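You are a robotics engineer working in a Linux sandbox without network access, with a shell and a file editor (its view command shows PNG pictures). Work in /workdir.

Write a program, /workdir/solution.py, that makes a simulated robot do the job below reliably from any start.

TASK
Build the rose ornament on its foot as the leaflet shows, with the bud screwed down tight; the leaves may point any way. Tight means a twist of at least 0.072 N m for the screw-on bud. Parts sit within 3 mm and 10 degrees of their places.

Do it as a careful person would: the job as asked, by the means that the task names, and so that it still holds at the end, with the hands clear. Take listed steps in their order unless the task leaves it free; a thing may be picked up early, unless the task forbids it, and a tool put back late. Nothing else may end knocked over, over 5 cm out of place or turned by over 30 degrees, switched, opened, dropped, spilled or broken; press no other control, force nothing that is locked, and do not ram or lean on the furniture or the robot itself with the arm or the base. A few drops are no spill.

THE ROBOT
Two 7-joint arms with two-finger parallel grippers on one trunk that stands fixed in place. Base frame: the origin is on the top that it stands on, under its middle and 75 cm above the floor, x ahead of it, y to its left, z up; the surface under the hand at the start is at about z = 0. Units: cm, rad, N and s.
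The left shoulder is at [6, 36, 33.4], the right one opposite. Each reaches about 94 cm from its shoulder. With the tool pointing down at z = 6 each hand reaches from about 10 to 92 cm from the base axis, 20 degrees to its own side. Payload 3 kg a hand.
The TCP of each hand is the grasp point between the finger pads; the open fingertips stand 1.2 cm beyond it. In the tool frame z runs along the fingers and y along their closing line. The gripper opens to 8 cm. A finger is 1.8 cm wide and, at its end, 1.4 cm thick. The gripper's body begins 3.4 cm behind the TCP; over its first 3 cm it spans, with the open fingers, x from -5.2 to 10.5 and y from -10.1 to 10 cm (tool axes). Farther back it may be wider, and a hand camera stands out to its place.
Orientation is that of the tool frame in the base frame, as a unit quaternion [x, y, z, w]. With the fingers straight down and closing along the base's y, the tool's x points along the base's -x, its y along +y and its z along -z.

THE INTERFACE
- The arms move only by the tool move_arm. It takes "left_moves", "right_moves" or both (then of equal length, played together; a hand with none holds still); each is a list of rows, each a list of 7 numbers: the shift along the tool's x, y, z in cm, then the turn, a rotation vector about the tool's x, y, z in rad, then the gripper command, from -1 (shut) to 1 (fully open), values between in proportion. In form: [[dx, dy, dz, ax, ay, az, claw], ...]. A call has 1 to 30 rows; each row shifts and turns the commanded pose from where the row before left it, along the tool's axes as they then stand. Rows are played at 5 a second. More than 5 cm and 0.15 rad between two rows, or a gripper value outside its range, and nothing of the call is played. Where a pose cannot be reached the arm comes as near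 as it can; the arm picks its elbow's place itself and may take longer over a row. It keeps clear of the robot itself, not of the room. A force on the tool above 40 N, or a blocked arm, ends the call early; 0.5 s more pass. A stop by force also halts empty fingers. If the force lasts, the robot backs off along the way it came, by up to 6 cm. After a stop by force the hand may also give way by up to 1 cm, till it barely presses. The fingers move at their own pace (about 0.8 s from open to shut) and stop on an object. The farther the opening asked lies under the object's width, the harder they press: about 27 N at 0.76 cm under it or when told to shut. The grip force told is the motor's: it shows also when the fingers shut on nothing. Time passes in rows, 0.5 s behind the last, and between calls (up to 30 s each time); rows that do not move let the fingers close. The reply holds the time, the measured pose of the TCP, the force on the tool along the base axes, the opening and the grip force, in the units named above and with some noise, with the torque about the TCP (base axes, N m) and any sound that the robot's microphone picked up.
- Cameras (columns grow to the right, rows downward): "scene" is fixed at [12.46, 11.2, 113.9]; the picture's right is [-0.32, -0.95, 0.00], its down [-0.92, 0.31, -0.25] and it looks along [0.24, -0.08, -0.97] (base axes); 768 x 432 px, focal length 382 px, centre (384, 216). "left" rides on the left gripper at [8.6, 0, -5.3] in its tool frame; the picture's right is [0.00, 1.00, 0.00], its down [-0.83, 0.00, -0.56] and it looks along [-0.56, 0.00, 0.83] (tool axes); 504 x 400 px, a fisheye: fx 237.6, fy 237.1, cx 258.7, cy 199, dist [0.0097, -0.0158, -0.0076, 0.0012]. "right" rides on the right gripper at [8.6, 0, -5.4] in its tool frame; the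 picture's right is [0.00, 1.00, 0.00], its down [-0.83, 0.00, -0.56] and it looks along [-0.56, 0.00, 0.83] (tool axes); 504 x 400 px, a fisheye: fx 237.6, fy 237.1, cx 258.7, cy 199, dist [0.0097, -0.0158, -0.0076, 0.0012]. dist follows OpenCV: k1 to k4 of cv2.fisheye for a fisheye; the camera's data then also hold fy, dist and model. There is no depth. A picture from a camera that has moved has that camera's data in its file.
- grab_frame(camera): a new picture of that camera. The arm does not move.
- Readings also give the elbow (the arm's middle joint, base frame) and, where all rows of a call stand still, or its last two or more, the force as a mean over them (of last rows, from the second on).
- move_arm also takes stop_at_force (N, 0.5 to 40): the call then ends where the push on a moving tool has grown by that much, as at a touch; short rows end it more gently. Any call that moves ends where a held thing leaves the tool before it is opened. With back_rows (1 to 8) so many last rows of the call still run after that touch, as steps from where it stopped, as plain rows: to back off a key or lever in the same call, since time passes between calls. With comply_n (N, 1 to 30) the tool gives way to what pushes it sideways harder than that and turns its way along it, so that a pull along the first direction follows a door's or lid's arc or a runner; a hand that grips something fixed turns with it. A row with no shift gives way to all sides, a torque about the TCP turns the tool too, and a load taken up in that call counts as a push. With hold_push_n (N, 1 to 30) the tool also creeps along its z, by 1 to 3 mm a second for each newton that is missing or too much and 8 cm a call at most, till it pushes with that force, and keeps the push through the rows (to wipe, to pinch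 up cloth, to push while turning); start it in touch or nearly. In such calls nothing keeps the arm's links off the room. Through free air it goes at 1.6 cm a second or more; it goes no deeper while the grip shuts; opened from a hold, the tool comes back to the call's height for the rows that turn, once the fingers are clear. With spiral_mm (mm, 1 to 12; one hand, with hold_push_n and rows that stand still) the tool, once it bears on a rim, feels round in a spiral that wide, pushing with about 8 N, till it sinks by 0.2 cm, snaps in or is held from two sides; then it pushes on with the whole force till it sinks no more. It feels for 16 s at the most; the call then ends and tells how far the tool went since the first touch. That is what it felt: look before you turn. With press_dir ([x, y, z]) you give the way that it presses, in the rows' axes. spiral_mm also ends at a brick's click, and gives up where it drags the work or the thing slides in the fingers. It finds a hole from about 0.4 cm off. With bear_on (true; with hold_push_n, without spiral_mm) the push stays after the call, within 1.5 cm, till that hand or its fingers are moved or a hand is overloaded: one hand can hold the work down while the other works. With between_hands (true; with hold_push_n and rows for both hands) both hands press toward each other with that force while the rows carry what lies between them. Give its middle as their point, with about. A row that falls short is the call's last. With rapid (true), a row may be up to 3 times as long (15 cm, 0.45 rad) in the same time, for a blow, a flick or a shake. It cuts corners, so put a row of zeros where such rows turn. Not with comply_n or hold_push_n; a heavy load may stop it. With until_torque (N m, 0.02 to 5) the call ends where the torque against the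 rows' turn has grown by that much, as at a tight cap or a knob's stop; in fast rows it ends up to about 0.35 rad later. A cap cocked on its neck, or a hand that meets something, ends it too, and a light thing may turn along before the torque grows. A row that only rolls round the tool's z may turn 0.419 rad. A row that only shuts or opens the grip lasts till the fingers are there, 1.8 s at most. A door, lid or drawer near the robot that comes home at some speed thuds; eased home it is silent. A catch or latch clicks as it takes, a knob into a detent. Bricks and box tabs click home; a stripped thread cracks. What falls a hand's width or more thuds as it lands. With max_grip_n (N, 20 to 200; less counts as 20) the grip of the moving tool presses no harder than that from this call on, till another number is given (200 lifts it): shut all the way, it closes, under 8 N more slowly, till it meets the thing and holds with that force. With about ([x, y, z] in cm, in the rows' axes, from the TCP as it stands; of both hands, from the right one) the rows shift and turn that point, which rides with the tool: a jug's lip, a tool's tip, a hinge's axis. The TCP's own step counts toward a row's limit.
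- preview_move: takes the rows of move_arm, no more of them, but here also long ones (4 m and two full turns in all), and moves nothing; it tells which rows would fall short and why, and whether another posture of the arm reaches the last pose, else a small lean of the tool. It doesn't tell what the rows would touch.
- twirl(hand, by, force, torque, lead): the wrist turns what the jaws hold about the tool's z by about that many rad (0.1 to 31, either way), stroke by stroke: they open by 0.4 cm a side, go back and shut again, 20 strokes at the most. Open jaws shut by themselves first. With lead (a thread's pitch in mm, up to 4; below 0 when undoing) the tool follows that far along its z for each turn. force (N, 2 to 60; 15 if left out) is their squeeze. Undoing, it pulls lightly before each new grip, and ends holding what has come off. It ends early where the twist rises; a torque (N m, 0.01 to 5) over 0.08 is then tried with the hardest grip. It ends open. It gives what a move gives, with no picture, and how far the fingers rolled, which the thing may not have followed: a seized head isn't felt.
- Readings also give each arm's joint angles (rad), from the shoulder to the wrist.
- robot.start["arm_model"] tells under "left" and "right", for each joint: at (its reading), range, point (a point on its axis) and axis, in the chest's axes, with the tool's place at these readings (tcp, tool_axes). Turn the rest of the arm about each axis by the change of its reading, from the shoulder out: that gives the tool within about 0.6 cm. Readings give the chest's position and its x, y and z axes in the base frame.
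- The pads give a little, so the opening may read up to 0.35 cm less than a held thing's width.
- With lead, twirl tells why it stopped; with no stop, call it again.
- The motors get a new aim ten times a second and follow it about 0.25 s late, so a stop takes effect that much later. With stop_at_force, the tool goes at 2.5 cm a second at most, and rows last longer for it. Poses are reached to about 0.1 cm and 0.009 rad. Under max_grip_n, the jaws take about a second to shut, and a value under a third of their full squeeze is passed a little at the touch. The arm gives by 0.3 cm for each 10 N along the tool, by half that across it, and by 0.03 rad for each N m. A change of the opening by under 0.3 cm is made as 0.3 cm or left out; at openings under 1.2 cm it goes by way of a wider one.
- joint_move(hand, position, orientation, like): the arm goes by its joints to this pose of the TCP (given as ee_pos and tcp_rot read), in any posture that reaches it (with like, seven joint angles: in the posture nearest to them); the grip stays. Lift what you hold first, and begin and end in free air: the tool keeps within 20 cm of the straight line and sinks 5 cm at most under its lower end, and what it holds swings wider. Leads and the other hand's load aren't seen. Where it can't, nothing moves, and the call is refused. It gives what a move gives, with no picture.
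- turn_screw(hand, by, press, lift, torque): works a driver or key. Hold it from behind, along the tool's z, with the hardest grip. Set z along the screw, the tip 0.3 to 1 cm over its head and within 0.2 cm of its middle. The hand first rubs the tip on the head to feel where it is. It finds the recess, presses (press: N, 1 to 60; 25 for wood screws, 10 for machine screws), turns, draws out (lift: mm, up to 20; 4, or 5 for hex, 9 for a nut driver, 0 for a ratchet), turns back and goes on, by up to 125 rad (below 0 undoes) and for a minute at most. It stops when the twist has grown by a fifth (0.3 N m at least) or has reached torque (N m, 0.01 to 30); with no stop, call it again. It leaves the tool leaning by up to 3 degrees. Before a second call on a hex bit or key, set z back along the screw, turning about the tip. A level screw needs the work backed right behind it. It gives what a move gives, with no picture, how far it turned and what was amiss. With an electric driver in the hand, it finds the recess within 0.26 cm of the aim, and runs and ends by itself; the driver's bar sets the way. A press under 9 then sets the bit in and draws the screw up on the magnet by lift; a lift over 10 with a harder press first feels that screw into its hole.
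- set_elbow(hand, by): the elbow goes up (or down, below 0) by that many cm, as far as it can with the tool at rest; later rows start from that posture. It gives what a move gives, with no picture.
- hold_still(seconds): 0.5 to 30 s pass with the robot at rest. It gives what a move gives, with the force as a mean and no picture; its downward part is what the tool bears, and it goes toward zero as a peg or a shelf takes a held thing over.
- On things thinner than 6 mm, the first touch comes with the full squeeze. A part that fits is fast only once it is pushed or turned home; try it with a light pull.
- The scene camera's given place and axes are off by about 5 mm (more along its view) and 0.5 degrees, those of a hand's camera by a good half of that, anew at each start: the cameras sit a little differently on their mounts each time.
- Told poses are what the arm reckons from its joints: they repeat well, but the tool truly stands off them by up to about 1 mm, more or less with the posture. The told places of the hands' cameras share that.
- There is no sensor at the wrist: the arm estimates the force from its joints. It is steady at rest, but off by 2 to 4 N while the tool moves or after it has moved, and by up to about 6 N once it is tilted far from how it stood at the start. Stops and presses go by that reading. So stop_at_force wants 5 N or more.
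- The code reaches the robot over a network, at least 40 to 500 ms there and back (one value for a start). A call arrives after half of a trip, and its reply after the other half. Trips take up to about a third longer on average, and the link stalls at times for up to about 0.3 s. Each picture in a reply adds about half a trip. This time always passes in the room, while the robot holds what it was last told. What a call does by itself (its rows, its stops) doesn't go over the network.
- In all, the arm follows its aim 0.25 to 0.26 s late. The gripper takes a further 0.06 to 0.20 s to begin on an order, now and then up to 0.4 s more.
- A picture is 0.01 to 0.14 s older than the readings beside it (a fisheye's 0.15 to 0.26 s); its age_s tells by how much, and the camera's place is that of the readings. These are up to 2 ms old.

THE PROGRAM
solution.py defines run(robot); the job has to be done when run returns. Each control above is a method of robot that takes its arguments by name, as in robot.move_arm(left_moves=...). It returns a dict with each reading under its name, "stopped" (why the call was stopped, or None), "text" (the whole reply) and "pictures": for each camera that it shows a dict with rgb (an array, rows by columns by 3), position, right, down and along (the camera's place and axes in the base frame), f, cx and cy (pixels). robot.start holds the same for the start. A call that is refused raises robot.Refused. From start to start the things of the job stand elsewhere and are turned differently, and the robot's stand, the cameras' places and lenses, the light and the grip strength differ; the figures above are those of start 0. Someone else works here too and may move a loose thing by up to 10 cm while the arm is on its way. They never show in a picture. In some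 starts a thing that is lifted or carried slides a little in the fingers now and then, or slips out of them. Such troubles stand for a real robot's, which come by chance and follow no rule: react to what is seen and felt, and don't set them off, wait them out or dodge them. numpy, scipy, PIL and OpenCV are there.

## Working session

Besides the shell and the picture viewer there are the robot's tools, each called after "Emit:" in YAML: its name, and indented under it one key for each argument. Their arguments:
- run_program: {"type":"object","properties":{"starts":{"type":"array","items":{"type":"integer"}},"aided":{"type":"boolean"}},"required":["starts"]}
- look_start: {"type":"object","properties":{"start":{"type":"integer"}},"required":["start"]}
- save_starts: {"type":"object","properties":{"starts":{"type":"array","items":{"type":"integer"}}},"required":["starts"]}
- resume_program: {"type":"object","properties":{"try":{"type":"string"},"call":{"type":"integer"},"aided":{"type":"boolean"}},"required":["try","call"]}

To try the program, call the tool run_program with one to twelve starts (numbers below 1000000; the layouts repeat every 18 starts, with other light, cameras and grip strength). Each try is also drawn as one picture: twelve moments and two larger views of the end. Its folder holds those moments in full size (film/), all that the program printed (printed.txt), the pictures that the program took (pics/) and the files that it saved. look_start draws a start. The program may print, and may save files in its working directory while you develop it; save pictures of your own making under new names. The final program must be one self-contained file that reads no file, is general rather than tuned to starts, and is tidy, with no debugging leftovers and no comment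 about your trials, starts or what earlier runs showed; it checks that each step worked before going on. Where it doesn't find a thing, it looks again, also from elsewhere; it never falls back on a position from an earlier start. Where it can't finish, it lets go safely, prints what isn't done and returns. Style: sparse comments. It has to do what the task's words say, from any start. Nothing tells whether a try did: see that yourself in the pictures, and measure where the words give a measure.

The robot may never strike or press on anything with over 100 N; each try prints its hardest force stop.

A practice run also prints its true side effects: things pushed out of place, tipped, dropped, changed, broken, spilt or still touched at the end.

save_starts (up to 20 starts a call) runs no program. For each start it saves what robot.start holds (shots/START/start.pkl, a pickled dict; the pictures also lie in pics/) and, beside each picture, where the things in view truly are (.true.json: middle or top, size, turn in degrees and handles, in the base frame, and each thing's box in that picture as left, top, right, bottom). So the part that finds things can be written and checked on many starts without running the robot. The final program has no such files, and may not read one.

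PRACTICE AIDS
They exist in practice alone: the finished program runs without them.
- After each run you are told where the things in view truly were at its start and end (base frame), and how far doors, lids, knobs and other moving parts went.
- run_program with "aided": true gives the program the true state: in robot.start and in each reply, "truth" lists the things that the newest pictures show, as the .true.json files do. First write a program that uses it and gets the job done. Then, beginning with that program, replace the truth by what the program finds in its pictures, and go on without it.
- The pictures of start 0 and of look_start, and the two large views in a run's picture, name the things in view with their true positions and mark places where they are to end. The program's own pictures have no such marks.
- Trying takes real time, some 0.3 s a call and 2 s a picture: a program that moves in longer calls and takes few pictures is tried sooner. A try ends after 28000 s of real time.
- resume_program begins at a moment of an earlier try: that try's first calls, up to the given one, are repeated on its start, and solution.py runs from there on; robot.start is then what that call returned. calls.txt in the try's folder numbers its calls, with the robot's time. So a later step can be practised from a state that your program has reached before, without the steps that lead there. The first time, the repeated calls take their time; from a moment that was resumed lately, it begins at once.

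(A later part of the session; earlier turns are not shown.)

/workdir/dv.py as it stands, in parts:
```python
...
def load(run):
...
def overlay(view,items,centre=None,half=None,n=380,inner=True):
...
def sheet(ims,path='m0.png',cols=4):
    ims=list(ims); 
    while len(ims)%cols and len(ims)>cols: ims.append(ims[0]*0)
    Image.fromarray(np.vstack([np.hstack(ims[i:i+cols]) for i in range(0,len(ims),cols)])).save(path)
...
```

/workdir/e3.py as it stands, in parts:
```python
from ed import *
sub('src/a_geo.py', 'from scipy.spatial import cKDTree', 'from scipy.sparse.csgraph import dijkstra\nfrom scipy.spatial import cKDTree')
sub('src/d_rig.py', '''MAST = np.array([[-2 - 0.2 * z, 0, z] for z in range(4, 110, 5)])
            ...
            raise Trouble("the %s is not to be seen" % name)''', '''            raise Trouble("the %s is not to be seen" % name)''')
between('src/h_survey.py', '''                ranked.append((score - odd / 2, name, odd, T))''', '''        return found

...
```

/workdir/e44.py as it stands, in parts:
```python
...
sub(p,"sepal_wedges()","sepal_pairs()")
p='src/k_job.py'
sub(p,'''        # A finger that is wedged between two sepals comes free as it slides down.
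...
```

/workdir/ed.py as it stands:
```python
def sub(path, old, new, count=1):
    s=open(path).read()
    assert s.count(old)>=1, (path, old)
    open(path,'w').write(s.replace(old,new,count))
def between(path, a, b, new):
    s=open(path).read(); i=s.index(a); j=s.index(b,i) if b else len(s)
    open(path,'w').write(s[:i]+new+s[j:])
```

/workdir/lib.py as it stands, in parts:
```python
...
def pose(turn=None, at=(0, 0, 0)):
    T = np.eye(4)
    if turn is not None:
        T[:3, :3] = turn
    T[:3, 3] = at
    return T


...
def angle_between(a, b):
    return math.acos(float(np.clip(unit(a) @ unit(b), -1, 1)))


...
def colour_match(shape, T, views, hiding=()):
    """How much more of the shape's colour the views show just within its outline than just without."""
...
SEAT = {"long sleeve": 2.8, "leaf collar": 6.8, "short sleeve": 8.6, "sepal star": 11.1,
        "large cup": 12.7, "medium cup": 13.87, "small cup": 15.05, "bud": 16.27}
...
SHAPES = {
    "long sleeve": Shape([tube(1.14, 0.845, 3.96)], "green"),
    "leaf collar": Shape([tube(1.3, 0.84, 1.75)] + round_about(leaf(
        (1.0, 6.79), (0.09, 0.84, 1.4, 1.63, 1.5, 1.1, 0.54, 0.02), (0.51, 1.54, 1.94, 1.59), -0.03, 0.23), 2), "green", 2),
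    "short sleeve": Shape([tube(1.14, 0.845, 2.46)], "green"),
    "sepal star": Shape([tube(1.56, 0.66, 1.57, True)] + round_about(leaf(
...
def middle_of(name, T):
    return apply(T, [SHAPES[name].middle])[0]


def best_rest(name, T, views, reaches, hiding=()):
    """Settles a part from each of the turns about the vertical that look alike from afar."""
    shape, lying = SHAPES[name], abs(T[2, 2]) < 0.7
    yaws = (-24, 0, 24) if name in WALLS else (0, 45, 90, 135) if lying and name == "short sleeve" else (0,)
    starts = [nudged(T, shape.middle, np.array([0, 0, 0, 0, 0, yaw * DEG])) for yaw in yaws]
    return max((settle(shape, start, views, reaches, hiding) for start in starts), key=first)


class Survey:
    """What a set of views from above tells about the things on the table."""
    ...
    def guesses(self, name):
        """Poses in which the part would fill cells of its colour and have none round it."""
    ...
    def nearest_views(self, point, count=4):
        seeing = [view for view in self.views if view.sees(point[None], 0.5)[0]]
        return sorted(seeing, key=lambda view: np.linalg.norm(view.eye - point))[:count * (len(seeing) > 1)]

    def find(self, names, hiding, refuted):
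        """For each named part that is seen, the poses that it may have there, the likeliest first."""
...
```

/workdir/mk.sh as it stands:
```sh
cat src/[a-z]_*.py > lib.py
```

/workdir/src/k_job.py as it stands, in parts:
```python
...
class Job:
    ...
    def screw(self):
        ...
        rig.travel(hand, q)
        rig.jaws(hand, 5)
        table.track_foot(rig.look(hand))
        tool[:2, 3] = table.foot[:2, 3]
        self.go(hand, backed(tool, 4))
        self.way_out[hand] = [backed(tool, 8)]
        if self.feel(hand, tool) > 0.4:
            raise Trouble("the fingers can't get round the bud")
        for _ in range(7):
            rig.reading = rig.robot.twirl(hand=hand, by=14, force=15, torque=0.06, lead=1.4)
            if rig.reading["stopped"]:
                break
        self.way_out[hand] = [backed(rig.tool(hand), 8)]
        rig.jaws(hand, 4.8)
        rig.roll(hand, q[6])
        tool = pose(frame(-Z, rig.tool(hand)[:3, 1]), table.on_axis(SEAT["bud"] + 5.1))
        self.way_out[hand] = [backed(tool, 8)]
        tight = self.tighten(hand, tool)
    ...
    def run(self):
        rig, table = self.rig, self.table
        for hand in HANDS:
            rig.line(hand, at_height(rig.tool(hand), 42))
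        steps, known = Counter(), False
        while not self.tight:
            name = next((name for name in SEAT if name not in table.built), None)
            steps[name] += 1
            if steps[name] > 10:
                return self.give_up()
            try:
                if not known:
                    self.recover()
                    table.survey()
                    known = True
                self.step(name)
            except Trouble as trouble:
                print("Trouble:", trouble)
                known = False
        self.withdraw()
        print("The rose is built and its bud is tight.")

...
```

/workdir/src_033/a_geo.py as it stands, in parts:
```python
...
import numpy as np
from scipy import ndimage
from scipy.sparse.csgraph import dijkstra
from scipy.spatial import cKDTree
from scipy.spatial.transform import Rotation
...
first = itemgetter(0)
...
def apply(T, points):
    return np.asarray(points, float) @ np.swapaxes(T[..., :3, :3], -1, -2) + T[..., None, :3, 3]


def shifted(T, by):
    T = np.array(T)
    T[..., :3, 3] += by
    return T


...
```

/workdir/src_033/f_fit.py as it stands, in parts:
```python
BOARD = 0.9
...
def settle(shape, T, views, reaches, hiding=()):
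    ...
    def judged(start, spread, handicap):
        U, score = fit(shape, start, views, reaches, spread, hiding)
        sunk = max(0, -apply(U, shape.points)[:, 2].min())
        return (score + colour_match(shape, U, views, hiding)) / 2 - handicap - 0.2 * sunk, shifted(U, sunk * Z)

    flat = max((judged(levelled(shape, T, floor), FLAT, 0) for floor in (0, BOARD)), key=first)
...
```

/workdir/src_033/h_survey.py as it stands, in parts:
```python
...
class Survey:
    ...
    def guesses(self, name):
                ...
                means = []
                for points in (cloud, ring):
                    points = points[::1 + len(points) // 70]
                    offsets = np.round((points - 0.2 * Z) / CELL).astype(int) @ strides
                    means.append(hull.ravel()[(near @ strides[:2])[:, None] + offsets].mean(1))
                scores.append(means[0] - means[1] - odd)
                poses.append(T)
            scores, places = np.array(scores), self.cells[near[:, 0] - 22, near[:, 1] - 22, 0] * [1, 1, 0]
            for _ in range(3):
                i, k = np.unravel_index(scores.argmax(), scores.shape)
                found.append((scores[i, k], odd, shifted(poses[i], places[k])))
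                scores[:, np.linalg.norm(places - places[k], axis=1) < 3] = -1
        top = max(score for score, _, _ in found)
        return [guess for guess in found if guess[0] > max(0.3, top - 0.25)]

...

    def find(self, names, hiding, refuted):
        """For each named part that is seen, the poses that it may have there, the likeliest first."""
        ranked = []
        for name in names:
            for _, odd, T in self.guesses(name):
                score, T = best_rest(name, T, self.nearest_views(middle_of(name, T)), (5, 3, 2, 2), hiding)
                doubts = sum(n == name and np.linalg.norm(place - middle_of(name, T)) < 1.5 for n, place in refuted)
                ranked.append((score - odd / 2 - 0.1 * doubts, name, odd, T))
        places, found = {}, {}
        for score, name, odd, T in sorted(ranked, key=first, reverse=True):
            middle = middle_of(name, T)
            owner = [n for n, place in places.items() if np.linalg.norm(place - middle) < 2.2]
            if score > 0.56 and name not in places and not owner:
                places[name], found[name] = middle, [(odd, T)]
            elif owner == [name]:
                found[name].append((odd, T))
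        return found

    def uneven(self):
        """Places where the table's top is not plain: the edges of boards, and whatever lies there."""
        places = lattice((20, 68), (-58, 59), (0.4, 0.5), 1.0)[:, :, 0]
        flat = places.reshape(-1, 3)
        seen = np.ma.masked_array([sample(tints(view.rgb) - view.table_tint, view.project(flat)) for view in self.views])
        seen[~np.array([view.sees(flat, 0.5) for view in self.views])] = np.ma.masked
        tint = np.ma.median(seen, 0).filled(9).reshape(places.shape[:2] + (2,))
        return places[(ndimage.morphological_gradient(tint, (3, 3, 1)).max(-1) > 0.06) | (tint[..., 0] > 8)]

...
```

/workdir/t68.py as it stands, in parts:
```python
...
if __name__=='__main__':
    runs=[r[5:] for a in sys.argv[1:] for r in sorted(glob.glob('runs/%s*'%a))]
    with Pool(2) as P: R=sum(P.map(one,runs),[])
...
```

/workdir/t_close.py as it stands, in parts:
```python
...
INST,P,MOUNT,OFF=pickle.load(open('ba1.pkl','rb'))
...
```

```bash
cd /workdir && awk 'NR<=230' runs/040_start111/log.txt | awk '/on_stem</{c++; if(c%12!=1) next} {print}' | cut -c1-190 | head -150
```

```text
recover []  t=3 call 2 cpu 1
survey []  t=3 call 2 cpu 1
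   fit#0 fit_ornament<find_foot foot v[1, 0, 4, 5] 0.88 moved 0.27/0.0 err [-0.05 -0.11  0.  ] tilt 0/0 dyaw 5
   fit#1 fit_ornament<measure_foot foot v[8, 9, 10] 0.86 moved 0.07/0.0 err [-0.01 -0.17 -0.  ] tilt 0/0 dyaw 5
   fit#2 fit_ornament<measure_foot foot v[8, 9, 10] 0.88 moved 0.01/0.0 err [-0.01 -0.16 -0.  ] tilt 0/0 dyaw -1
add ['long sleeve']  t=0 call 42 cpu 21
   fit#3 best_rest<inspect long sleeve v[11, 12] 0.89 moved 0.36/2.6 err [ 0.1  -0.16 -0.02] tilt 0/0
take long sleeve: left kind (3.0, 38) sweep 0.0/0.00 lift [ 0.   0.  10.1] q [ 0.52 -0.09  0.    2.66 -0.48  1.14 -0.42]
   fit#4 confirm<grip long sleeve v[13] 0.77 moved 0.17/0.0 err [ 0.04 -0.   -0.02] tilt 0/0
  call 62 move_arm play<jaws<grip<take [35.53 28.78  3.83] F[-0.5, 2.5, 0.7] M[-0.26, -0.25, -0.12] w2.22  []
  call 64 move_arm play<line<go<take [35.48 28.81 15.4 ] F[0.8, 1.0, -0.2] M[-0.26, -0.2, -0.14] w0.0 stopped in row 6 (left hand): the held thing left the tool; the commanded pose is now th
Trouble: the left hand did not get there: stopped in row 6 (left hand): the held thing left the tool; the commanded pose is now the measured one
recover []  t=117 call 64 cpu 30
survey []  t=118 call 65 cpu 30
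   fit#5 fit_ornament<find_foot foot v[14, 18, 15, 19] 0.88 moved 0.09/0.0 err [-0.07 -0.1  -0.  ] tilt 0/0 dyaw -1
   fit#6 fit_ornament<find_foot foot v[14, 18, 15, 19] 0.88 moved 0.26/0.0 err [-0.07 -0.1  -0.  ] tilt 0/0 dyaw -1
   fit#7 fit_ornament<measure_foot foot v[22, 23, 24] 0.87 moved 0.10/0.0 err [ 0.   -0.17 -0.  ] tilt 0/0 dyaw -1
   fit#8 fit_ornament<measure_foot foot v[22, 23, 24] 0.87 moved 0.00/0.0 err [-0.   -0.17 -0.  ] tilt 0/0 dyaw -0
add ['long sleeve']  t=0 call 107 cpu 45
   fit#9 best_rest<inspect long sleeve v[25, 26] 0.88 moved 0.32/1.2 err [ 0.11 -0.14  0.04] tilt 90/90
take long sleeve: right kind (2.4, 90) sweep 4.0/3.14 lift [0.   0.   9.86] q [ 1.1   0.85 -0.    1.25  0.    1.04 -0.09]
   fit#10 confirm<grip long sleeve v[27] 0.84 moved 0.06/0.2 err [ 0.09 -0.2   0.04] tilt 90/90
  call 122 move_arm play<line<feel<grip [40.06 31.08  2.05] F[2.1, -0.4, 2.0] M[-0.18, 0.08, 0.0] w3.77 stopped in row 10 (right hand): the force on the tool changed by as much as was asked;
  call 123 move_arm play<line<feel<grip [40.04 31.1   2.07] F[2.0, 0.1, 1.0] M[-0.12, 0.1, -0.03] w3.77 stopped in row 2 (right hand): the force on the tool changed by as much as was asked; 
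  call 124 move_arm play<jaws<grip<take [40.01 31.12  2.08] F[1.3, -0.1, 0.2] M[0.02, 0.04, -0.08] w2.22  []
   fit#11 fit_ornament<foot_shift foot v[29] 0.88 moved 0.02/0.0 err [-0.02 -0.16  0.  ] tilt 0/0 dyaw -0
thread ['right', 'long sleeve']  t=230 call 133 cpu 48
   fit#12 fit_ornament<foot_shift foot v[30] 0.91 moved 0.06/0.0 err [-0.04 -0.12 -0.  ] tilt 0/0 dyaw -0
   fit#13 on_stem<add long sleeve v[30] 0.82 moved 0.05/0.8 err [-0.01 -0.17 -0.06] tilt 0/180
add ['leaf collar']  t=0 call 142 cpu 49
   fit#14 best_rest<inspect leaf collar v[31, 32] 0.81 moved 0.03/1.1 err [-0.05 -0.09  0.09] tilt 78/79
   fit#15 best_rest<inspect leaf collar v[31, 32] 0.15 moved 0.10/2.8 err [ 0.06 -0.19 -0.41] tilt 180/79
   fit#16 best_rest<inspect leaf collar v[31, 32] 0.39 moved 0.32/14.7 err [-0.02 -0.13  0.13] tilt 28/79
take leaf collar: left kind (1, -1, 0) sweep 0.0/0.00 lift [0.   0.   9.71] q [ 0.94  0.4  -0.    1.98 -0.07  0.96 -1.75]
   fit#17 confirm<grip leaf collar v[33] 0.72 moved 0.20/0.2 err [0.08 0.06 0.09] tilt 78/79
  call 160 move_arm play<jaws<grip<take [40.37 -8.71  1.99] F[-0.7, 1.2, 0.9] M[-0.35, -0.31, 0.03] w0.55  []
   fit#18 fit_ornament<foot_shift foot v[35] 0.87 moved 0.28/0.0 err [0.05 0.1  0.  ] tilt 0/0 dyaw -0
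thread ['left', 'leaf collar']  t=292 call 169 cpu 52
   fit#19 fit_ornament<foot_shift foot v[36] 0.25 moved 0.09/0.0 err [-8.01  0.86  0.  ] tilt 0/0 dyaw 14
   fit#26 fit_ornament<foot_shift foot v[37] 0.34 moved 0.22/0.0 err [-8.31  0.84  0.  ] tilt 0/0 dyaw 14
   fit#32 on_stem<add leaf collar v[36, 37] 0.01 moved 0.10/0.1 err [-8.09  0.81  0.09] tilt 0/0
   fit#33 fit_ornament<foot_shift foot v[38] 0.36 moved 0.06/0.0 err [-8.15  0.81  0.  ] tilt 0/0 dyaw 14
   fit#45 on_stem<add leaf collar v[36, 37, 38] 0.13 moved 0.04/0.5 err [-8.09  0.81  7.65] tilt 0/0
   fit#57 on_stem<add leaf collar v[36, 37, 38] 0.03 moved 0.27/2.7 err [-8.09  0.81  5.16] tilt 0/0
   fit#69 on_stem<add leaf collar v[36, 37, 38] 0.05 moved 0.09/3.8 err [-8.09  0.81  1.99] tilt 0/0
   fit#81 on_stem<add leaf collar v[36, 37, 38] 0.24 moved 0.01/1.2 err [-8.09  0.81 10.5 ] tilt 0/0
   fit#93 on_stem<add leaf collar v[36, 37, 38] 0.18 moved 0.02/2.6 err [-8.09  0.82  7.66] tilt 0/0
   fit#105 on_stem<add leaf collar v[36, 37, 38] 0.05 moved 0.10/19.8 err [-8.09  0.81  4.99] tilt 0/0
   fit#117 on_stem<add leaf collar v[36, 37, 38] 0.01 moved 0.06/0.2 err [-8.09  0.81  2.15] tilt 0/0
   fit#129 on_stem<add leaf collar v[36, 37, 38] 0.25 moved 0.01/0.2 err [-8.09  0.81 10.49] tilt 0/0
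Trouble: the leaf collar is not in its place
recover []  t=0 call 185 cpu 57
survey []  t=0 call 185 cpu 57
   fit#130 fit_ornament<find_foot foot v[40, 43, 39, 42] 0.18 moved 0.03/0.0 err [-8.12  0.81 -0.  ] tilt 0/0 dyaw 14
   fit#131 fit_ornament<find_foot foot v[42, 39, 40, 43] 0.65 moved 0.31/0.0 err [-0.1  -0.16 -0.  ] tilt 0/0 dyaw 14
   fit#132 fit_ornament<find_foot foot v[43, 44, 42, 39] 0.26 moved 0.41/0.0 err [-28.77 -30.27  -0.  ] tilt 0/0 dyaw 14
   fit#133 fit_ornament<measure_foot foot v[45, 46, 47] 0.64 moved 0.09/0.0 err [-0.01 -0.17 -0.  ] tilt 0/0 dyaw 14
   fit#134 fit_ornament<measure_foot foot v[45, 46, 47] 0.68 moved 0.03/0.0 err [ 0.02 -0.16 -0.  ] tilt 0/0 dyaw 2
add ['leaf collar']  t=0 call 222 cpu 69
   fit#135 fit_ornament<foot_shift foot v[48] 0.74 moved 0.12/0.0 err [ 0.1  -0.24 -0.  ] tilt 0/0 dyaw 2
add ['short sleeve']  t=0 call 226 cpu 70
   fit#142 best_rest<inspect short sleeve v[49, 50] 0.91 moved 0.12/7.8 err [ 0.03  0.02 -0.07] tilt 0/0
   fit#143 best_rest<inspect short sleeve v[49, 50] 0.33 moved 0.56/30.0 err [-0.04 -0.09 -0.3 ] tilt 95/0
   fit#144 best_rest<inspect short sleeve v[49, 50] 0.34 moved 0.65/18.3 err [ 0.23  0.19 -0.16] tilt 90/0
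   fit#145 best_rest<inspect short sleeve v[49, 50] 0.50 moved 0.81/33.6 err [ 0.   -0.02 -0.17] tilt 95/0
   fit#146 best_rest<inspect short sleeve v[49, 50] 0.59 moved 0.75/28.0 err [-0.   -0.02 -0.05] tilt 100/0
take short sleeve: left kind (2.0, 0) sweep 0.0/0.00 lift [ 8.6   2.67 10.1 ] q [ 1.12  0.63  0.    1.6  -0.    0.91  0.77]
   fit#147 confirm<grip short sleeve v[51] 0.20 moved 0.01/0.0 err [ 2.74 -6.28 -0.07] tilt 0/0
Trouble: the short sleeve has been moved
recover []  t=0 call 242 cpu 76
survey []  t=428 call 243 cpu 76
   fit#148 fit_ornament<find_foot foot v[54, 55, 52, 53] 0.81 moved 0.06/0.0 err [-0.01 -0.1   0.  ] tilt 0/0 dyaw 2
   fit#149 fit_ornament<find_foot foot v[54, 55, 52, 53] 0.82 moved 0.01/0.0 err [-0.01 -0.1   0.  ] tilt 0/0 dyaw 2
   fit#150 fit_ornament<find_foot foot v[55, 54, 53] 0.10 moved 0.06/0.0 err [-28.45 -30.51   0.  ] tilt 0/0 dyaw 2
   fit#151 fit_ornament<measure_foot foot v[56, 57, 58] 0.82 moved 0.08/0.0 err [ 0.06 -0.15 -0.  ] tilt 0/0 dyaw 2
   fit#152 fit_ornament<measure_foot foot v[56, 57, 58] 0.83 moved 0.01/0.0 err [ 0.05 -0.14 -0.  ] tilt 0/0 dyaw -2
add ['short sleeve']  t=0 call 271 cpu 88
   fit#153 best_rest<inspect short sleeve v[59, 60] 0.89 moved 0.35/10.1 err [ 0.08 -0.02 -0.18] tilt 1/0
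   fit#154 best_rest<inspect short sleeve v[59, 60] 0.65 moved 0.76/32.9 err [-0.01 -0.01 -0.22] tilt 101/0
   fit#155 best_rest<inspect short sleeve v[59, 60] 0.41 moved 0.69/23.8 err [ 0.09  0.08 -1.06] tilt 90/0
   fit#156 best_rest<inspect short sleeve v[59, 60] 0.41 moved 0.72/26.1 err [ 0.07  0.08 -1.06] tilt 90/0
   fit#157 best_rest<inspect short sleeve v[59, 60] 0.65 moved 0.53/22.6 err [ 0.04 -0.   -0.17] tilt 85/0
take short sleeve: right kind (2.0, 38) sweep 0.0/0.00 lift [ 0.    0.   10.21] q [ 0.41 -0.19 -0.    2.78  0.23  1.18  0.21]
   fit#158 confirm<grip short sleeve v[61] 0.84 moved 0.07/0.0 err [ 0.03 -0.07 -0.18] tilt 1/0
  call 292 move_arm play<jaws<grip<take [ 24.79 -23.16   2.81] F[1.7, 0.5, 0.9] M[0.03, -0.01, -0.11] w2.26  []
   fit#159 fit_ornament<foot_shift foot v[63] 0.82 moved 0.03/0.0 err [ 0.05 -0.17 -0.  ] tilt 0/0 dyaw -2
thread ['right', 'short sleeve']  t=534 call 301 cpu 96
   fit#160 fit_ornament<foot_shift foot v[64] 0.82 moved 0.07/0.0 err [ 0.05 -0.08 -0.  ] tilt 0/0 dyaw -2
add ['sepal star']  t=0 call 309 cpu 97
   fit#162 best_rest<inspect sepal star v[65, 66] 0.86 moved 0.26/1.2 err [ 0.14 -0.14 -0.02] tilt 0/0 dyaw -1
   fit#163 best_rest<inspect sepal star v[65, 66] 0.73 moved 0.26/1.4 err [ 0.12 -0.14  0.58] tilt 179/0 dyaw -0
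take sepal star: right kind (1, 0) sweep 0.0/0.00 lift [ 6.33 -6.4  10.1 ] q [ 1.17  0.23  0.    2.26 -0.    0.65 -1.51]
   fit#164 confirm<grip sepal star v[67] 0.88 moved 0.04/0.1 err [ 0.17 -0.14 -0.02] tilt 0/0 dyaw -1
  call 324 move_arm play<jaws<grip<take [20.7  20.01  2.49] F[2.3, 0.9, 2.3] M[-0.22, 0.08, 0.05] w4.62  []
   fit#165 fit_ornament<foot_shift foot v[69] 0.82 moved 0.06/0.0 err [ 0.04 -0.2  -0.  ] tilt 0/0 dyaw -2
thread ['right', 'sepal star']  t=592 call 332 cpu 101
   fit#166 fit_ornament<foot_shift foot v[70] 0.81 moved 0.09/0.0 err [ 0.09 -0.25 -0.  ] tilt 0/0 dyaw -2
add ['large cup']  t=0 call 339 cpu 102
   fit#168 best_rest<inspect large cup v[71, 72] 0.87 moved 0.40/23.5 err [ 0.12 -0.05  0.08] tilt 0/0 dyaw -0
   fit#169 best_rest<inspect large cup v[71, 72] 0.90 moved 0.39/0.5 err [ 0.12 -0.05 -0.02] tilt 0/0 dyaw -0
   fit#170 best_rest<inspect large cup v[71, 72] 0.86 moved 0.40/24.5 err [ 0.12 -0.05  0.07] tilt 0/0 dyaw -0
take large cup: right kind (-1, 0) sweep 0.0/0.00 lift [ 0.   0.  10.1] q [ 1.14  0.67  0.01  1.56  0.7   0.82 -0.06]
   fit#171 confirm<grip large cup v[73] 0.72 moved 0.06/0.2 err [ 0.13 -0.1  -0.02] tilt 0/0 dyaw -1
  call 354 move_arm play<jaws<grip<take [29.66 34.86  5.42] F[3.1, 1.2, -0.1] M[0.08, -0.05, 0.11] w0.44  []
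  call 359 joint_move swing<reach<travel<put_on [29.57 34.83 20.77] F[2.2, 0.5, -0.8] M[0.15, 0.0, 0.08] w0.0 stopped (right hand): the held thing left the tool; the commanded pose is now th
Trouble: the right arm was stopped: stopped (right hand): the held thing left the tool; the commanded pose is now the measured one
recover []  t=636 call 359 cpu 106
survey []  t=637 call 360 cpu 106
   fit#172 fit_ornament<find_foot foot v[75, 79, 76, 80] 0.82 moved 0.06/0.0 err [-0.01 -0.13 -0.  ] tilt 0/0 dyaw -2
   fit#173 fit_ornament<find_foot foot v[75, 79, 76, 80] 0.83 moved 0.03/0.0 err [-0.01 -0.13 -0.  ] tilt 0/0 dyaw -2
   fit#174 fit_ornament<find_foot foot v[80, 81, 79, 75] 0.16 moved 0.48/0.0 err [-28.32 -30.46   0.  ] tilt 0/0 dyaw -2
   fit#175 fit_ornament<find_foot foot v[80, 81, 79, 77] 0.11 moved 0.21/0.0 err [-28.63 -33.19  -0.  ] tilt 0/0 dyaw -2
   fit#176 fit_ornament<measure_foot foot v[82, 83, 84] 0.85 moved 0.06/0.0 err [ 0.03 -0.18 -0.  ] tilt 0/0 dyaw -2
   fit#177 fit_ornament<measure_foot foot v[82, 83, 84] 0.41 moved 0.02/6.8 err [ 0.02 -0.19 -0.  ] tilt 0/0 dyaw -31
   fit#178 fit_ornament<measure_foot foot v[82, 83, 84] 0.47 moved 0.02/5.8 err [ 0.02 -0.19 -0.  ] tilt 0/0 dyaw -20
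   fit#179 fit_ornament<measure_foot foot v[82, 83, 84] 0.84 moved 0.01/11.6 err [ 0.03 -0.19 -0.  ] tilt 0/0 dyaw -2
   fit#180 fit_ornament<measure_foot foot v[82, 83, 84] 0.86 moved 0.02/0.3 err [ 0.03 -0.19 -0.  ] tilt 0/0 dyaw -2
   fit#181 fit_ornament<measure_foot foot v[82, 83, 84] 0.86 moved 0.02/12.2 err [ 0.02 -0.19 -0.  ] tilt 0/0 dyaw -2
   fit#182 fit_ornament<measure_foot foot v[82, 83, 84] 0.43 moved 0.01/2.2 err [ 0.02 -0.19 -0.  ] tilt 0/0 dyaw 20
add ['large cup']  t=0 call 402 cpu 118
   fit#183 best_rest<inspect large cup v[85, 86] 0.85 moved 0.33/23.8 err [-0.02 -0.05  0.16] tilt 0/0 dyaw -0
   fit#184 best_rest<inspect large cup v[85, 86] 0.86 moved 0.28/0.1 err [-0.03 -0.06 -0.02] tilt 0/0 dyaw -0
   fit#185 best_rest<inspect large cup v[85, 86] 0.85 moved 0.33/24.2 err [-0.02 -0.05  0.16] tilt 0/0 dyaw -0
```

```bash
cd /workdir && cat rb.py dv.py ed.py | head -120; cat t_find.py | head -60
```

```text
from dv import *
from t_plan import Fake
def rebuild(run, layout, k):
    """State of the job after survey number k of that run (parts built as the fits tell)."""
    V,F=load(run)
    job=Job(Fake(layout)); t=job.table
    idx=[i for i,d in enumerate(V) if d['who'].startswith('survey')]
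    groups=np.split(idx,np.flatnonzero(np.diff(idx)>1)+1)
    g=groups[k]; g=g[-8:]
    last=g[-1]
    foot=None
    for who,name,T,ids,sc in F:
        if ids and max(ids)<=last+3 and min(ids)>=0:
            if name=='foot' and 'measure' in who: foot=T
    t.foot=pose(rot(yaw_of(foot)*Z),foot[:3,3]*[1,1,0])
    best={}
    for who,name,T,ids,sc in F:
        if ids and max(ids)<=last and who.startswith('on_stem') and sc>best.get(name,0.6):
            best[name]=sc; t.built[name]=at_height(inv(t.foot)@T,SEAT[name])
    s=Survey([V[i]['view'] for i in g])
    t.loose=s.find([n for n in SEAT if n not in t.built],t.ornament(),[])
    c=s.clutter(t.points()[::3]); bases=np.array([a.shoulder[:2] for a in job.rig.arms.values()])
    t.clutter=c[np.linalg.norm(c[:,None,:2]-bases,axis=-1).min(1)>11]; t.uneven=s.uneven()
    for h in HANDS: job.rig.reading[h+'_joint angles']=list(job.rig.rest(h,0))
    t.refresh()
    return job,V,F,len(groups)
def topmap(job,path='m0.png',extra=()):
    t=job.table; im=np.full((90*6,160*6,3),255,np.uint8)
    def px(p): return (int((80-p[1])*6),int((84-p[0])*6))
    for p in t.uneven: cv2.circle(im,px(p),2,(220,220,160),-1)
    for p in t.clutter[np.argsort(t.clutter[:,2])]: cv2.circle(im,px(p),3,(int(200-p[2]*6),)*3,-1)
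    for p in t.points(): cv2.circle(im,px(p),1,(255,0,0),-1)
    for p in extra: cv2.circle(im,px(p),6,(0,0,255),2)
    Image.fromarray(im).save(path)

def state(run,k):
    d=sorted(glob.glob('runs/*%s'%run))[-1]
    s=pickle.loads(pickle.load(open(d+'/states.pkl','rb'))[k])
    job=Job(Fake(int(d.split('start')[1])%18)); job.table.__dict__.update(s['table']); job.rig.reading.update(s['reading'])
    job.failed,job.put,job.rig.load=s['failed'],s['put'],s['load']
    if isinstance(s['held'],dict): job.held={h:x and Hold(*x[-2:]) for h,x in s['held'].items()}
    job.table.refresh(); return job
def terms(rig,hand,q):
    arm,twin=rig.arms[hand],rig.arms[other(hand)]
    b=arm.balls(np.atleast_2d(q)); r,l=arm.radius,arm.link
    def bt(a,ra,c,rc): return (np.linalg.norm(a[:,:,None]-c[:,None],axis=-1)-ra[:,None]-rc).min()
    tb=twin.balls(rig.joints(other(hand)))
    ob=rig.obstacles.query(b[:,l>=3])[0]-r[l>=3]; i=np.unravel_index(ob.argmin(),ob.shape)[1]
    return 'self %.1f twin %.1f twinbase %.1f mast %.1f table %.1f obst %.1f(link %d r%.1f)'%(bt(b[:,l>=6],r[l>=6],b[:,l<=2],r[l<=2]),bt(b[:,l>=2],r[l>=2],tb[:,twin.link>0],twin.radius[twin.link>0]),bt(b[:,l>=2],r[l>=2],tb[:,twin.link==0],twin.radius[twin.link==0]),bt(b[:,l>=2],r[l>=2],MAST[None],np.full(len(MAST),5.)),(b[:,l>=3,2]-r[l>=3]).min(),ob.min(),l[l>=3][i],r[l>=3][i])
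def why(job,name,T):
    rig,table=job.rig,job.table
    lowest=apply(T,SHAPES[name].points)[:,2].min(); floor=BOARD if lowest>0.5 else 0
    parts,clutter=table.points(without=name)[::2],table.clutter
    C=Counter(); tools=[]; kinds=[]
    for U,g in itertools.product(same_poses(name,T),GRASPS[name]):
        tool=U@g.tool
        if tool[2,2]>-0.5: C['flat']+=1; continue
        back=max(0,floor+0.3-hand_bottom(tool,g.opening))/-tool[2,2]
        if back>(0.75 if g.width>1 else 0.3): C['floor']+=1; continue
        tool=backed(tool,back); near=backed(tool,NEAR)
        way=np.array([tool,backed(tool,NEAR/2),near]+[shifted(P,z*Z) for P in (tool,near) for z in (3,7,12)])
        if hand_gap(way,g.opening,parts).min()<=0.2: C['parts']+=1; continue
        if hand_gap(way[:3],g.opening,clutter).min()+0.5<=0.2: C['clutter']+=1; continue
        tools.append(tool); kinds.append(g.kind)
    print(name,T[:3,3],T[:3,2],dict(C),len(tools),'left')
    if not tools: return
    tools=np.array(tools)
    for h in HANDS:
        near=backed(tools,NEAR); hover=at_height(near,15*np.ones(len(tools)))
        q,f=rig.arms[h].postures(hover)
        passed,good=rig.follow(h,q,[(hover+near)/2,near,tools,at_height(tools,hover[:,2,3])])
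        c1=rig.clearance(h,q,alone=True); c2=rig.clearance(h,passed[:,2],True,True)
        print(' ',h,'ik',f.sum(),'follow',(f&good).sum(),'hover ok',(f&good&(c1>0.5)).sum(),'low ok',(f&good&(c2>0.3)).sum())
        sc=np.where(f&good,np.minimum(c1,c2),-99)
        for i in np.argsort(-sc)[:2]:
            if sc[i]>-99: print('    ',kinds[i],'%.1f %.1f'%(c1[i],c2[i]),terms(rig,h,q[i]))
import pickle,sys,glob
from lib import *
from PIL import Image
np.set_printoptions(precision=2, suppress=True, linewidth=200)
def load(run):
    run=sorted(glob.glob('runs/*%s'%run))[-1]
    V,F=pickle.load(open(run+'/dev.pkl','rb'))
    for d in V:
        v=View.__new__(View); v.__dict__.update(d['view']); v.smooth=cv2.GaussianBlur(v.rgb.astype(np.float32),(0,0),0.6); v._masks={}; d['view']=v
    if hasattr(V[0]['view'],'told'):
        for h in HANDS:
            vs=[d['view'] for d in V if d['hand']==h]; c=inv(vs[0].tool)@vs[0].told
            for v in vs: v.T=pose(v.told[:3,:3],(v.tool@c)[:3,3])
            m=mount_from_pads(vs[:4])
            for v in vs: v.T=v.T@m
    return V,F
def overlay(view,items,centre=None,half=None,n=380,inner=True):
    if centre is None:
        M=np.array([[-n/400,0,n/2+n/400*252],[0,-n/400,n]]); k=1
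    else:
        c=view.project(centre); h=half/np.linalg.norm(centre-view.eye)*view.focal[0]*1.05
        k=n/(2*h); M=np.array([[-k,0,n/2+k*c[0]],[0,-k,n/2+k*c[1]]])
    im=cv2.warpAffine(view.rgb,M,(n,n),flags=cv2.INTER_CUBIC)
    for sh,T in items:
        idx,px,nr,out,con,w=sh.edges(view,T,inner,[i for i in items if i[0] is not sh])
        for p,o in zip(px@M[:,:2].T+M[:,2],out):
            cv2.circle(im,(int(p[0]*16),int(p[1]*16)),12,(255,255,0) if o else (0,255,255),-1,cv2.LINE_AA,4)
    return im
def sheet(ims,path='m0.png',cols=4):
    ims=list(ims); 
    while len(ims)%cols and len(ims)>cols: ims.append(ims[0]*0)
    Image.fromarray(np.vstack([np.hstack(ims[i:i+cols]) for i in range(0,len(ims),cols)])).save(path)
if __name__=='__main__':
    V,F=load(sys.argv[1]); ims=[]
    for a in sys.argv[2:]:
        if a[0]=='v': ims.append(overlay(V[int(a[1:])]['view'],[])); continue
        who,name,T,ids,sc=F[int(a)]
        sh=SHAPES[name]
        for i in ids:
            if i<0: continue
            if name=='foot': ims.append(overlay(V[i]['view'],[(sh,T),(SHAPES['stem'],T)]))
            else: ims.append(overlay(V[i]['view'],[(sh,T)],middle_of(name,T),sh.radius*1.15+0.7))
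    sheet(ims)
def sub(path, old, new, count=1):
from data import *
import sys,time
from viz import sheet
INST,P,MOUNT,OFF=pickle.load(open('ba1.pkl','rb'))
def mountT(m): return pose(rot(m[3:]),m[:3])
TRUE = {'ornament foot':'foot','long stem sleeve':'long sleeve','leaf collar':'leaf collar','short stem sleeve':'short sleeve','sepal star':'sepal star','large petal cup':'large cup','medium petal cup':'medium cup','small petal cup':'small cup','screw-on bud':'bud'}
np.set_printoptions(precision=2,suppress=True,linewidth=200)
maps=[]
for r in [RUNS[int(a)] for a in sys.argv[1:]] or RUNS:
    S=load(r,{h:mountT(MOUNT[r][h]) for h in HANDS})
    sv=[s for s in S if s['tag']=='survey']
    tr={}
    for s in sv:
        for n,t in s['true'].items():
            if n in TRUE: tr[TRUE[n]]=t
    t0=time.time(); V=Survey([s['view'] for s in sv]); t1=time.time()
    F=V.find(list(TRUE.values())); t2=time.time()
    known=np.concatenate([apply(T,SHAPES[n].cloud) for n,T in F.items()]+[apply(F['foot'],SHAPES['stem'].cloud)] if 'foot' in F else [])
    C=V.clutter(known[::3]); t3=time.time()
    out=[]
    for n in TRUE.values():
        rk=[round(x[0],2) for x in V.ranked if x[1]==n]
        if n not in F: out.append('%s MISSING %s'%(n,rk)); continue
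        c=apply(F[n],[SHAPES[n].middle])[0]; d=c-tr[n]['centre']; d[2]*=n!='foot'
        tilt=math.degrees(angle_between(F[n][:3,2],Z)); tt=tr[n]['tilt']
        if not SHAPES[n].fold: tilt=min(tilt,180-tilt); tt=min(tt,180-tt)
        out.append('%s %.1f/%d %s'%(n[:3]+n[-3:],np.linalg.norm(d),abs(tilt-tt),'>'.join('%d'%(100*x) for x in rk[:2])))
    print(r[-7:],'%.0f %.0f %.0f'%(t1-t0,t2-t1,t3-t2),' | '.join(out))
    H=np.zeros((90,156)); np.maximum.at(H,((C[:,0]+6).round().astype(int),(C[:,1]+78).round().astype(int)),C[:,2])
    im=cv2.applyColorMap((np.sqrt(H/34)*255).astype(np.uint8),cv2.COLORMAP_TURBO)[...,::-1].copy(); im[H==0]=0
    for p in known: im[int(round(p[0]+6)),int(round(p[1]+78))]|=np.uint8(120)
    maps.append(cv2.resize(im[::-1,::-1],None,fx=4,fy=4,interpolation=cv2.INTER_NEAREST))
sheet(maps[:6],2,'m0.png')
```

```bash
cd /workdir && export OMP_NUM_THREADS=1 && cat > t80.py <<'E'
from dv import *
import time
from multiprocessing import Pool
def one(r):
    try: V,F=load(r[5:])
    except Exception as e: return r+' -'
    idx=[i for i,d in enumerate(V) if d['who'].startswith('survey')]
    groups=np.split(idx,np.flatnonzero(np.diff(idx)>1)+1)
    out=[]
    for g in groups[:3]:
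        if len(g)<6: continue
        g=g[-8:]; tr=V[g[-1]]['truth']
        if 'foot' not in tr: continue
        foot=pose(None,np.array(tr['foot']['centre'])*[1,1,0])
        names=[n for n in SEAT if n in tr and np.linalg.norm(np.array(tr[n]['centre'][:2])-foot[:2,3])>1]
        t0=time.time(); s=Survey([V[i]['view'] for i in g]); found=s.find(names,[(SHAPES['foot'],foot),(SHAPES['stem'],foot)],[])
        bad=[]
        for n in names:
            if n not in found: bad.append(n+' MISSING'); continue
            d=np.linalg.norm(middle_of(n,found[n][0][1])-tr[n]['centre'])
            tl=[math.degrees(angle_between(T[:3,2],Z)) for _,T in found[n]]; tt=tr[n]['tilt']
            if not SHAPES[n].fold: tl=[min(t,180-t) for t in tl]; tt=min(tt,180-tt)
            e=[abs(t-tt) for t in tl]
            if d>1.6 or e[0]>30: bad.append('%s d%.1f tilt %s'%(n,d,np.round(e)))
        out.append('%.0fs %s'%(time.time()-t0,bad))
    return r[5:]+' '+' '.join(out)
if __name__=='__main__':
    runs=sorted(r for p in sys.argv[1:] for r in glob.glob('runs/%s*'%p))
    with Pool(2) as P:
        for r in P.imap(one,runs): print(r)
E
time python3 t80.py 029 030 031 032 033 040
```

```text
runs/029_start64 -
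runs/030_start0 -
031_start73 8s [] 9s [] 4s []
031_start82 10s [] 11s [] 1s []
031_start83 10s [] 1s []
031_start85 9s ['long sleeve MISSING', 'short sleeve d72.9 tilt [1.]'] 8s [] 1s []
031_start87 8s [] 8s [] 1s []
031_start89 10s [] 1s []
032_start100 9s [] 8s [] 1s []
032_start76 9s [] 7s []
032_start78 7s []
032_start80 9s [] 1s []
032_start81 10s [] 10s []
032_start84 11s [] 11s []
032_start86 10s []
032_start88 9s [] 8s []
033_start103 8s [] 1s []
033_start105 7s [] 6s [] 1s []
033_start118 8s [] 1s [] 1s []
033_start136 8s [] 9s ['short sleeve d72.6 tilt [90.  0.]'] 10s []
033_start91 7s [] 6s [] 6s []
033_start94 11s [] 6s [] 5s []
040_start109 8s [] 6s [] 1s []
040_start110 7s [] 7s []
040_start111 7s [] 8s [] 7s []
040_start113 9s [] 1s []
040_start115 7s [] 6s ['short sleeve d0.2 tilt [90.]'] 5s []
040_start94 9s [] 1s []
real	3m33.631s
user	6m49.277s
sys	0m5.632s
```

```bash
cd /workdir && export OMP_NUM_THREADS=1 && cat > t81.py <<'E'
from dv import *
V,F=load(sys.argv[1]); k=int(sys.argv[2]); names=sys.argv[3:]
idx=[i for i,d in enumerate(V) if d['who'].startswith('survey')]
g=np.split(idx,np.flatnonzero(np.diff(idx)>1)+1)[k][-8:]; tr=V[g[-1]]['truth']
s=Survey([V[i]['view'] for i in g]); ims=[]
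for n in names:
    print(n,tr[n]['centre'],tr[n]['tilt'])
    R=[]
    for sc,odd,T in s.guesses(n):
        vs=s.nearest_views(middle_of(n,T)); score,U=best_rest(n,T,vs,(5,3,2,2))
        print('  guess %.2f %s tilt %.0f -> %.2f (col %.2f) %s tilt %.0f views %d'%(sc,middle_of(n,T),math.degrees(angle_between(T[:3,2],Z)),score,colour_match(SHAPES[n],U,vs),middle_of(n,U),math.degrees(angle_between(U[:3,2],Z)),len(vs)))
        R.append((score,U,vs))
    for score,U,vs in sorted(R,key=first,reverse=True)[:2]:
        ims+=[overlay(v,[(SHAPES[n],U)],middle_of(n,U),6,n=300) for v in vs]+[np.zeros((300,300,3),np.uint8)]*(4-len(vs))
sheet(ims)
E
python3 t81.py 040_start115 0 'short sleeve'; cp m0.png m1.png; python3 t81.py 031_start85 0 'long sleeve' 'short sleeve'
```

```text
short sleeve [39.7, -28.2, 1.1] 90
  guess 0.56 [30.8  58.4   1.83] tilt 0 -> 0.60 (col 0.75) [30.91 58.29  1.23] tilt 0 views 4
  guess 0.54 [ 39.6  -28.4    1.83] tilt 0 -> 0.66 (col 0.81) [ 39.66 -28.39   1.23] tilt 0 views 4
  guess 0.54 [20.8  58.4   1.83] tilt 0 -> 0.59 (col 0.75) [20.7  58.39  1.4 ] tilt 10 views 4
  guess 0.70 [20.8  58.4   1.73] tilt 90 -> 0.58 (col 0.68) [20.79 58.59  1.14] tilt 90 views 4
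  guess 0.70 [23.6  49.6   1.73] tilt 90 -> 0.51 (col 0.67) [23.63 49.61  1.14] tilt 90 views 4
  guess 0.69 [ 39.6  -28.     1.73] tilt 90 -> 0.90 (col 0.94) [ 39.73 -28.33   1.14] tilt 90 views 4
long sleeve [34.1, 29.1, 2.9] 0
  guess 0.64 [34.   29.2   2.58] tilt 0 -> 0.79 (col 0.96) [34.04 29.16  2.88] tilt 0 views 4
  guess 0.60 [ 22.4  -42.8    2.58] tilt 0 -> 0.54 (col 0.64) [ 22.55 -43.35   2.82] tilt 9 views 4
  guess 0.72 [20.8  59.2   1.74] tilt 90 -> 0.55 (col 0.64) [20.94 59.28  1.14] tilt 90 views 4
  guess 0.69 [26.   57.6   1.74] tilt 90 -> 0.54 (col 0.64) [25.81 57.05  1.14] tilt 90 views 4
  guess 0.66 [30.8  58.4   1.74] tilt 90 -> 0.50 (col 0.59) [30.95 58.74  1.14] tilt 90 views 4
short sleeve [22.6, -42.9, 2.2] 0
  guess 0.68 [ 22.4  -43.2    1.83] tilt 0 -> 0.78 (col 0.90) [ 22.67 -43.1    2.05] tilt 13 views 4
  guess 0.60 [34.   29.2   1.83] tilt 0 -> 0.81 (col 0.94) [34.05 29.12  2.85] tilt 1 views 4
  guess 0.54 [20.8  58.4   1.83] tilt 0 -> 0.59 (col 0.74) [20.59 58.53  1.23] tilt 0 views 4
  guess 0.75 [ 22.4  -43.2    1.73] tilt 90 -> 0.67 (col 0.78) [ 22.5  -43.3    2.04] tilt 90 views 4
  guess 0.72 [20.8  58.8   1.73] tilt 90 -> 0.58 (col 0.71) [20.38 58.77  1.14] tilt 90 views 4
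  guess 0.67 [30.8  58.4   1.73] tilt 90 -> 0.62 (col 0.75) [30.81 58.58  1.14] tilt 90 views 4
```

View /workdir/m0.png

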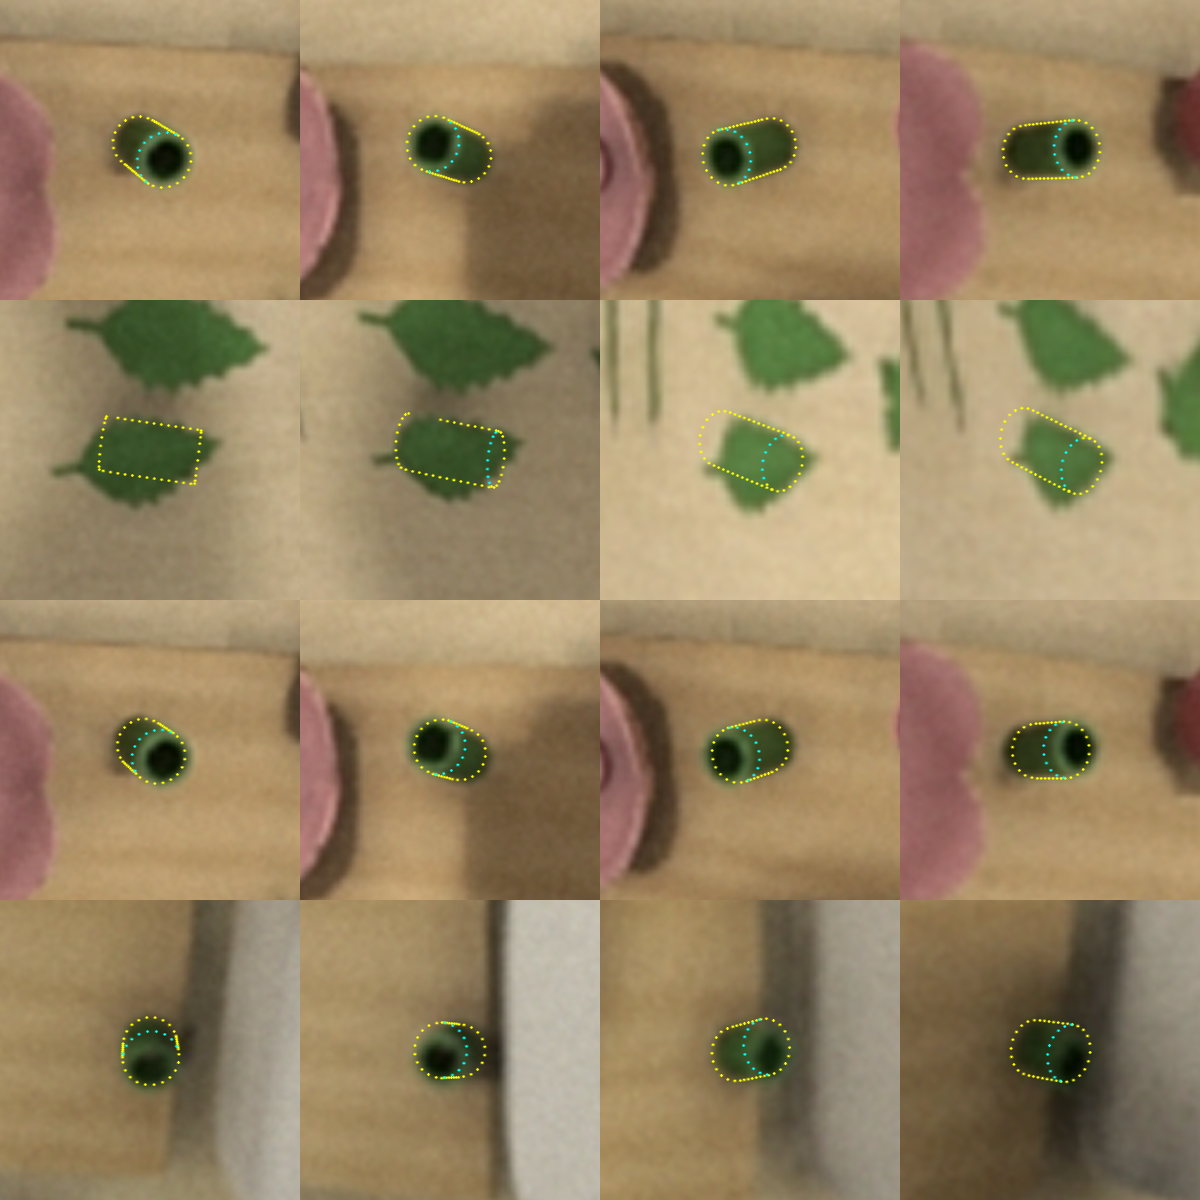

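```bash
cd /workdir && export OMP_NUM_THREADS=1 && python3 - <<'E'
from ed import *
sub('src/h_survey.py','for _ in range(3):\n                i, k','for _ in range(7):\n                i, k')
between('src/h_survey.py','    def find(self, names, hiding, refuted):','    def uneven(self):','''    def find(self, names, hiding, refuted):
        """For each named part that is seen, the poses that it may have there, the likeliest first."""
        ranked, places, ways = [], [], {}
        for i, name in enumerate(names):
            for _, odd, T in self.guesses(name):
                score, T = best_rest(name, T, self.nearest_views(middle_of(name, T)), (5, 3, 2, 2), hiding)
                doubts = sum(n == name and np.linalg.norm(place - middle_of(name, T)) < 1.5 for n, place in refuted)
                ranked.append((score - odd / 2 - 0.1 * doubts, i, middle_of(name, T), odd, T))
        merits = np.zeros((len(names), len(ranked)))
        for score, i, middle, odd, T in sorted(ranked, key=first, reverse=True):
            k = next((k for k, place in enumerate(places) if np.linalg.norm(place - middle) < 2.2), len(places))
            places += [middle] * (k == len(places))
            merits[i, k] = max(merits[i, k], score - 0.56)
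            ways.setdefault((i, k), []).append((odd, T))
        return {names[i]: ways[i, k] for i, k in zip(*linear_sum_assignment(-merits)) if merits[i, k] > 0}

''')
sub('src/a_geo.py','from scipy import ndimage\n','from scipy import ndimage\nfrom scipy.optimize import linear_sum_assignment\n')
sub('src/f_fit.py','''        sunk = max(0, -apply(U, shape.points)[:, 2].min())
        return (score + colour_match(shape, U, views, hiding)) / 2 - handicap - 0.2 * sunk, shifted(U, sunk * Z)
''','''        lowest = apply(U, shape.points)[:, 2].min()
        sunk, afloat = max(0, -lowest), np.clip(lowest - BOARD - 0.2, 0, 0.6)
        return (score + colour_match(shape, U, views, hiding)) / 2 - handicap - 0.2 * sunk - 0.1 * afloat, shifted(U, sunk * Z)
''')
sub('src/k_job.py','except Trouble as trouble:','except (Trouble, rig.robot.Refused) as trouble:')
E
./mk.sh; time python3 t80.py 031 033 035 036 040
```

```text
031_start73 8s [] 8s [] 3s []
031_start82 10s [] 11s [] 1s []
031_start83 12s [] 1s []
031_start85 10s [] 11s [] 1s []
031_start87 11s [] 11s [] 1s []
031_start89 14s [] 2s []
033_start103 10s [] 1s []
033_start105 11s [] 8s [] 1s []
033_start118 11s [] 1s [] 1s []
033_start136 13s [] 10s [] 8s []
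033_start91 11s [] 7s [] 6s []
033_start94 10s [] 5s [] 4s []
035_start0 8s [] 8s [] 10s ['sepal star MISSING']
036_start36 9s [] 10s [] 10s []
040_start109 9s [] 6s [] 1s []
040_start110 7s [] 8s []
040_start111 10s [] 10s [] 6s []
040_start113 9s [] 1s []
040_start115 8s [] 7s [] 6s []
040_start94 11s [] 1s []
real	3m20.958s
user	6m25.237s
sys	0m4.520s
```

```bash
cd /workdir && grep -a "^  call.*held thing left" runs/0*/log.txt | sed 's/runs.//; s/.log.txt: *call/ /; s/ F\[.*\] w/ w/' | cut -c1-130; ls runs | wc -l
```

```text
024_start57  106 move_arm play<line<go<take [35.54 28.74 12.82] w0.0 stopped in row 4 (right hand): the held thing left the tool; 
024_start57  385 move_arm play<line<go<take [29.51 34.97 14.95] w0.0 stopped in row 5 (right hand): the held thing left the tool; 
026_start57  394 joint_move swing<reach<travel<put_on [ 33.79 -24.7   17.27] w0.0 stopped (left hand): the held thing left the too
026_start57  493 move_arm play<line<go<take [32.18 20.59 13.98] w0.0 stopped in row 5 (right hand): the held thing left the tool; 
031_start73  361 move_arm play<line<go<take [ 36.2  -32.01  16.23] w0.0 stopped in row 6 (left hand): the held thing left the tool
033_start118  279 move_arm play<line<feel<thread [24.82 -1.04 20.59] w0.0 stopped in row 9 (left hand): the held thing left the to
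033_start94  240 move_arm play<line<go<take [37.26 33.16 15.17] w0.0 stopped in row 6 (right hand): the held thing left the tool; 
033_start94  375 joint_move swing<reach<travel<put_on [33.97  2.72 28.94] w0.0 stopped (left hand): the held thing left the tool; 
040_start111  64 move_arm play<line<go<take [35.48 28.81 15.4 ] w0.0 stopped in row 6 (left hand): the held thing left the tool; t
040_start111  359 joint_move swing<reach<travel<put_on [29.57 34.83 20.77] w0.0 stopped (right hand): the held thing left the tool
85
```

```bash
cd /workdir && ./mk.sh; cat lib.py x_dev.py > solution.py
```

```text
(no output)
```

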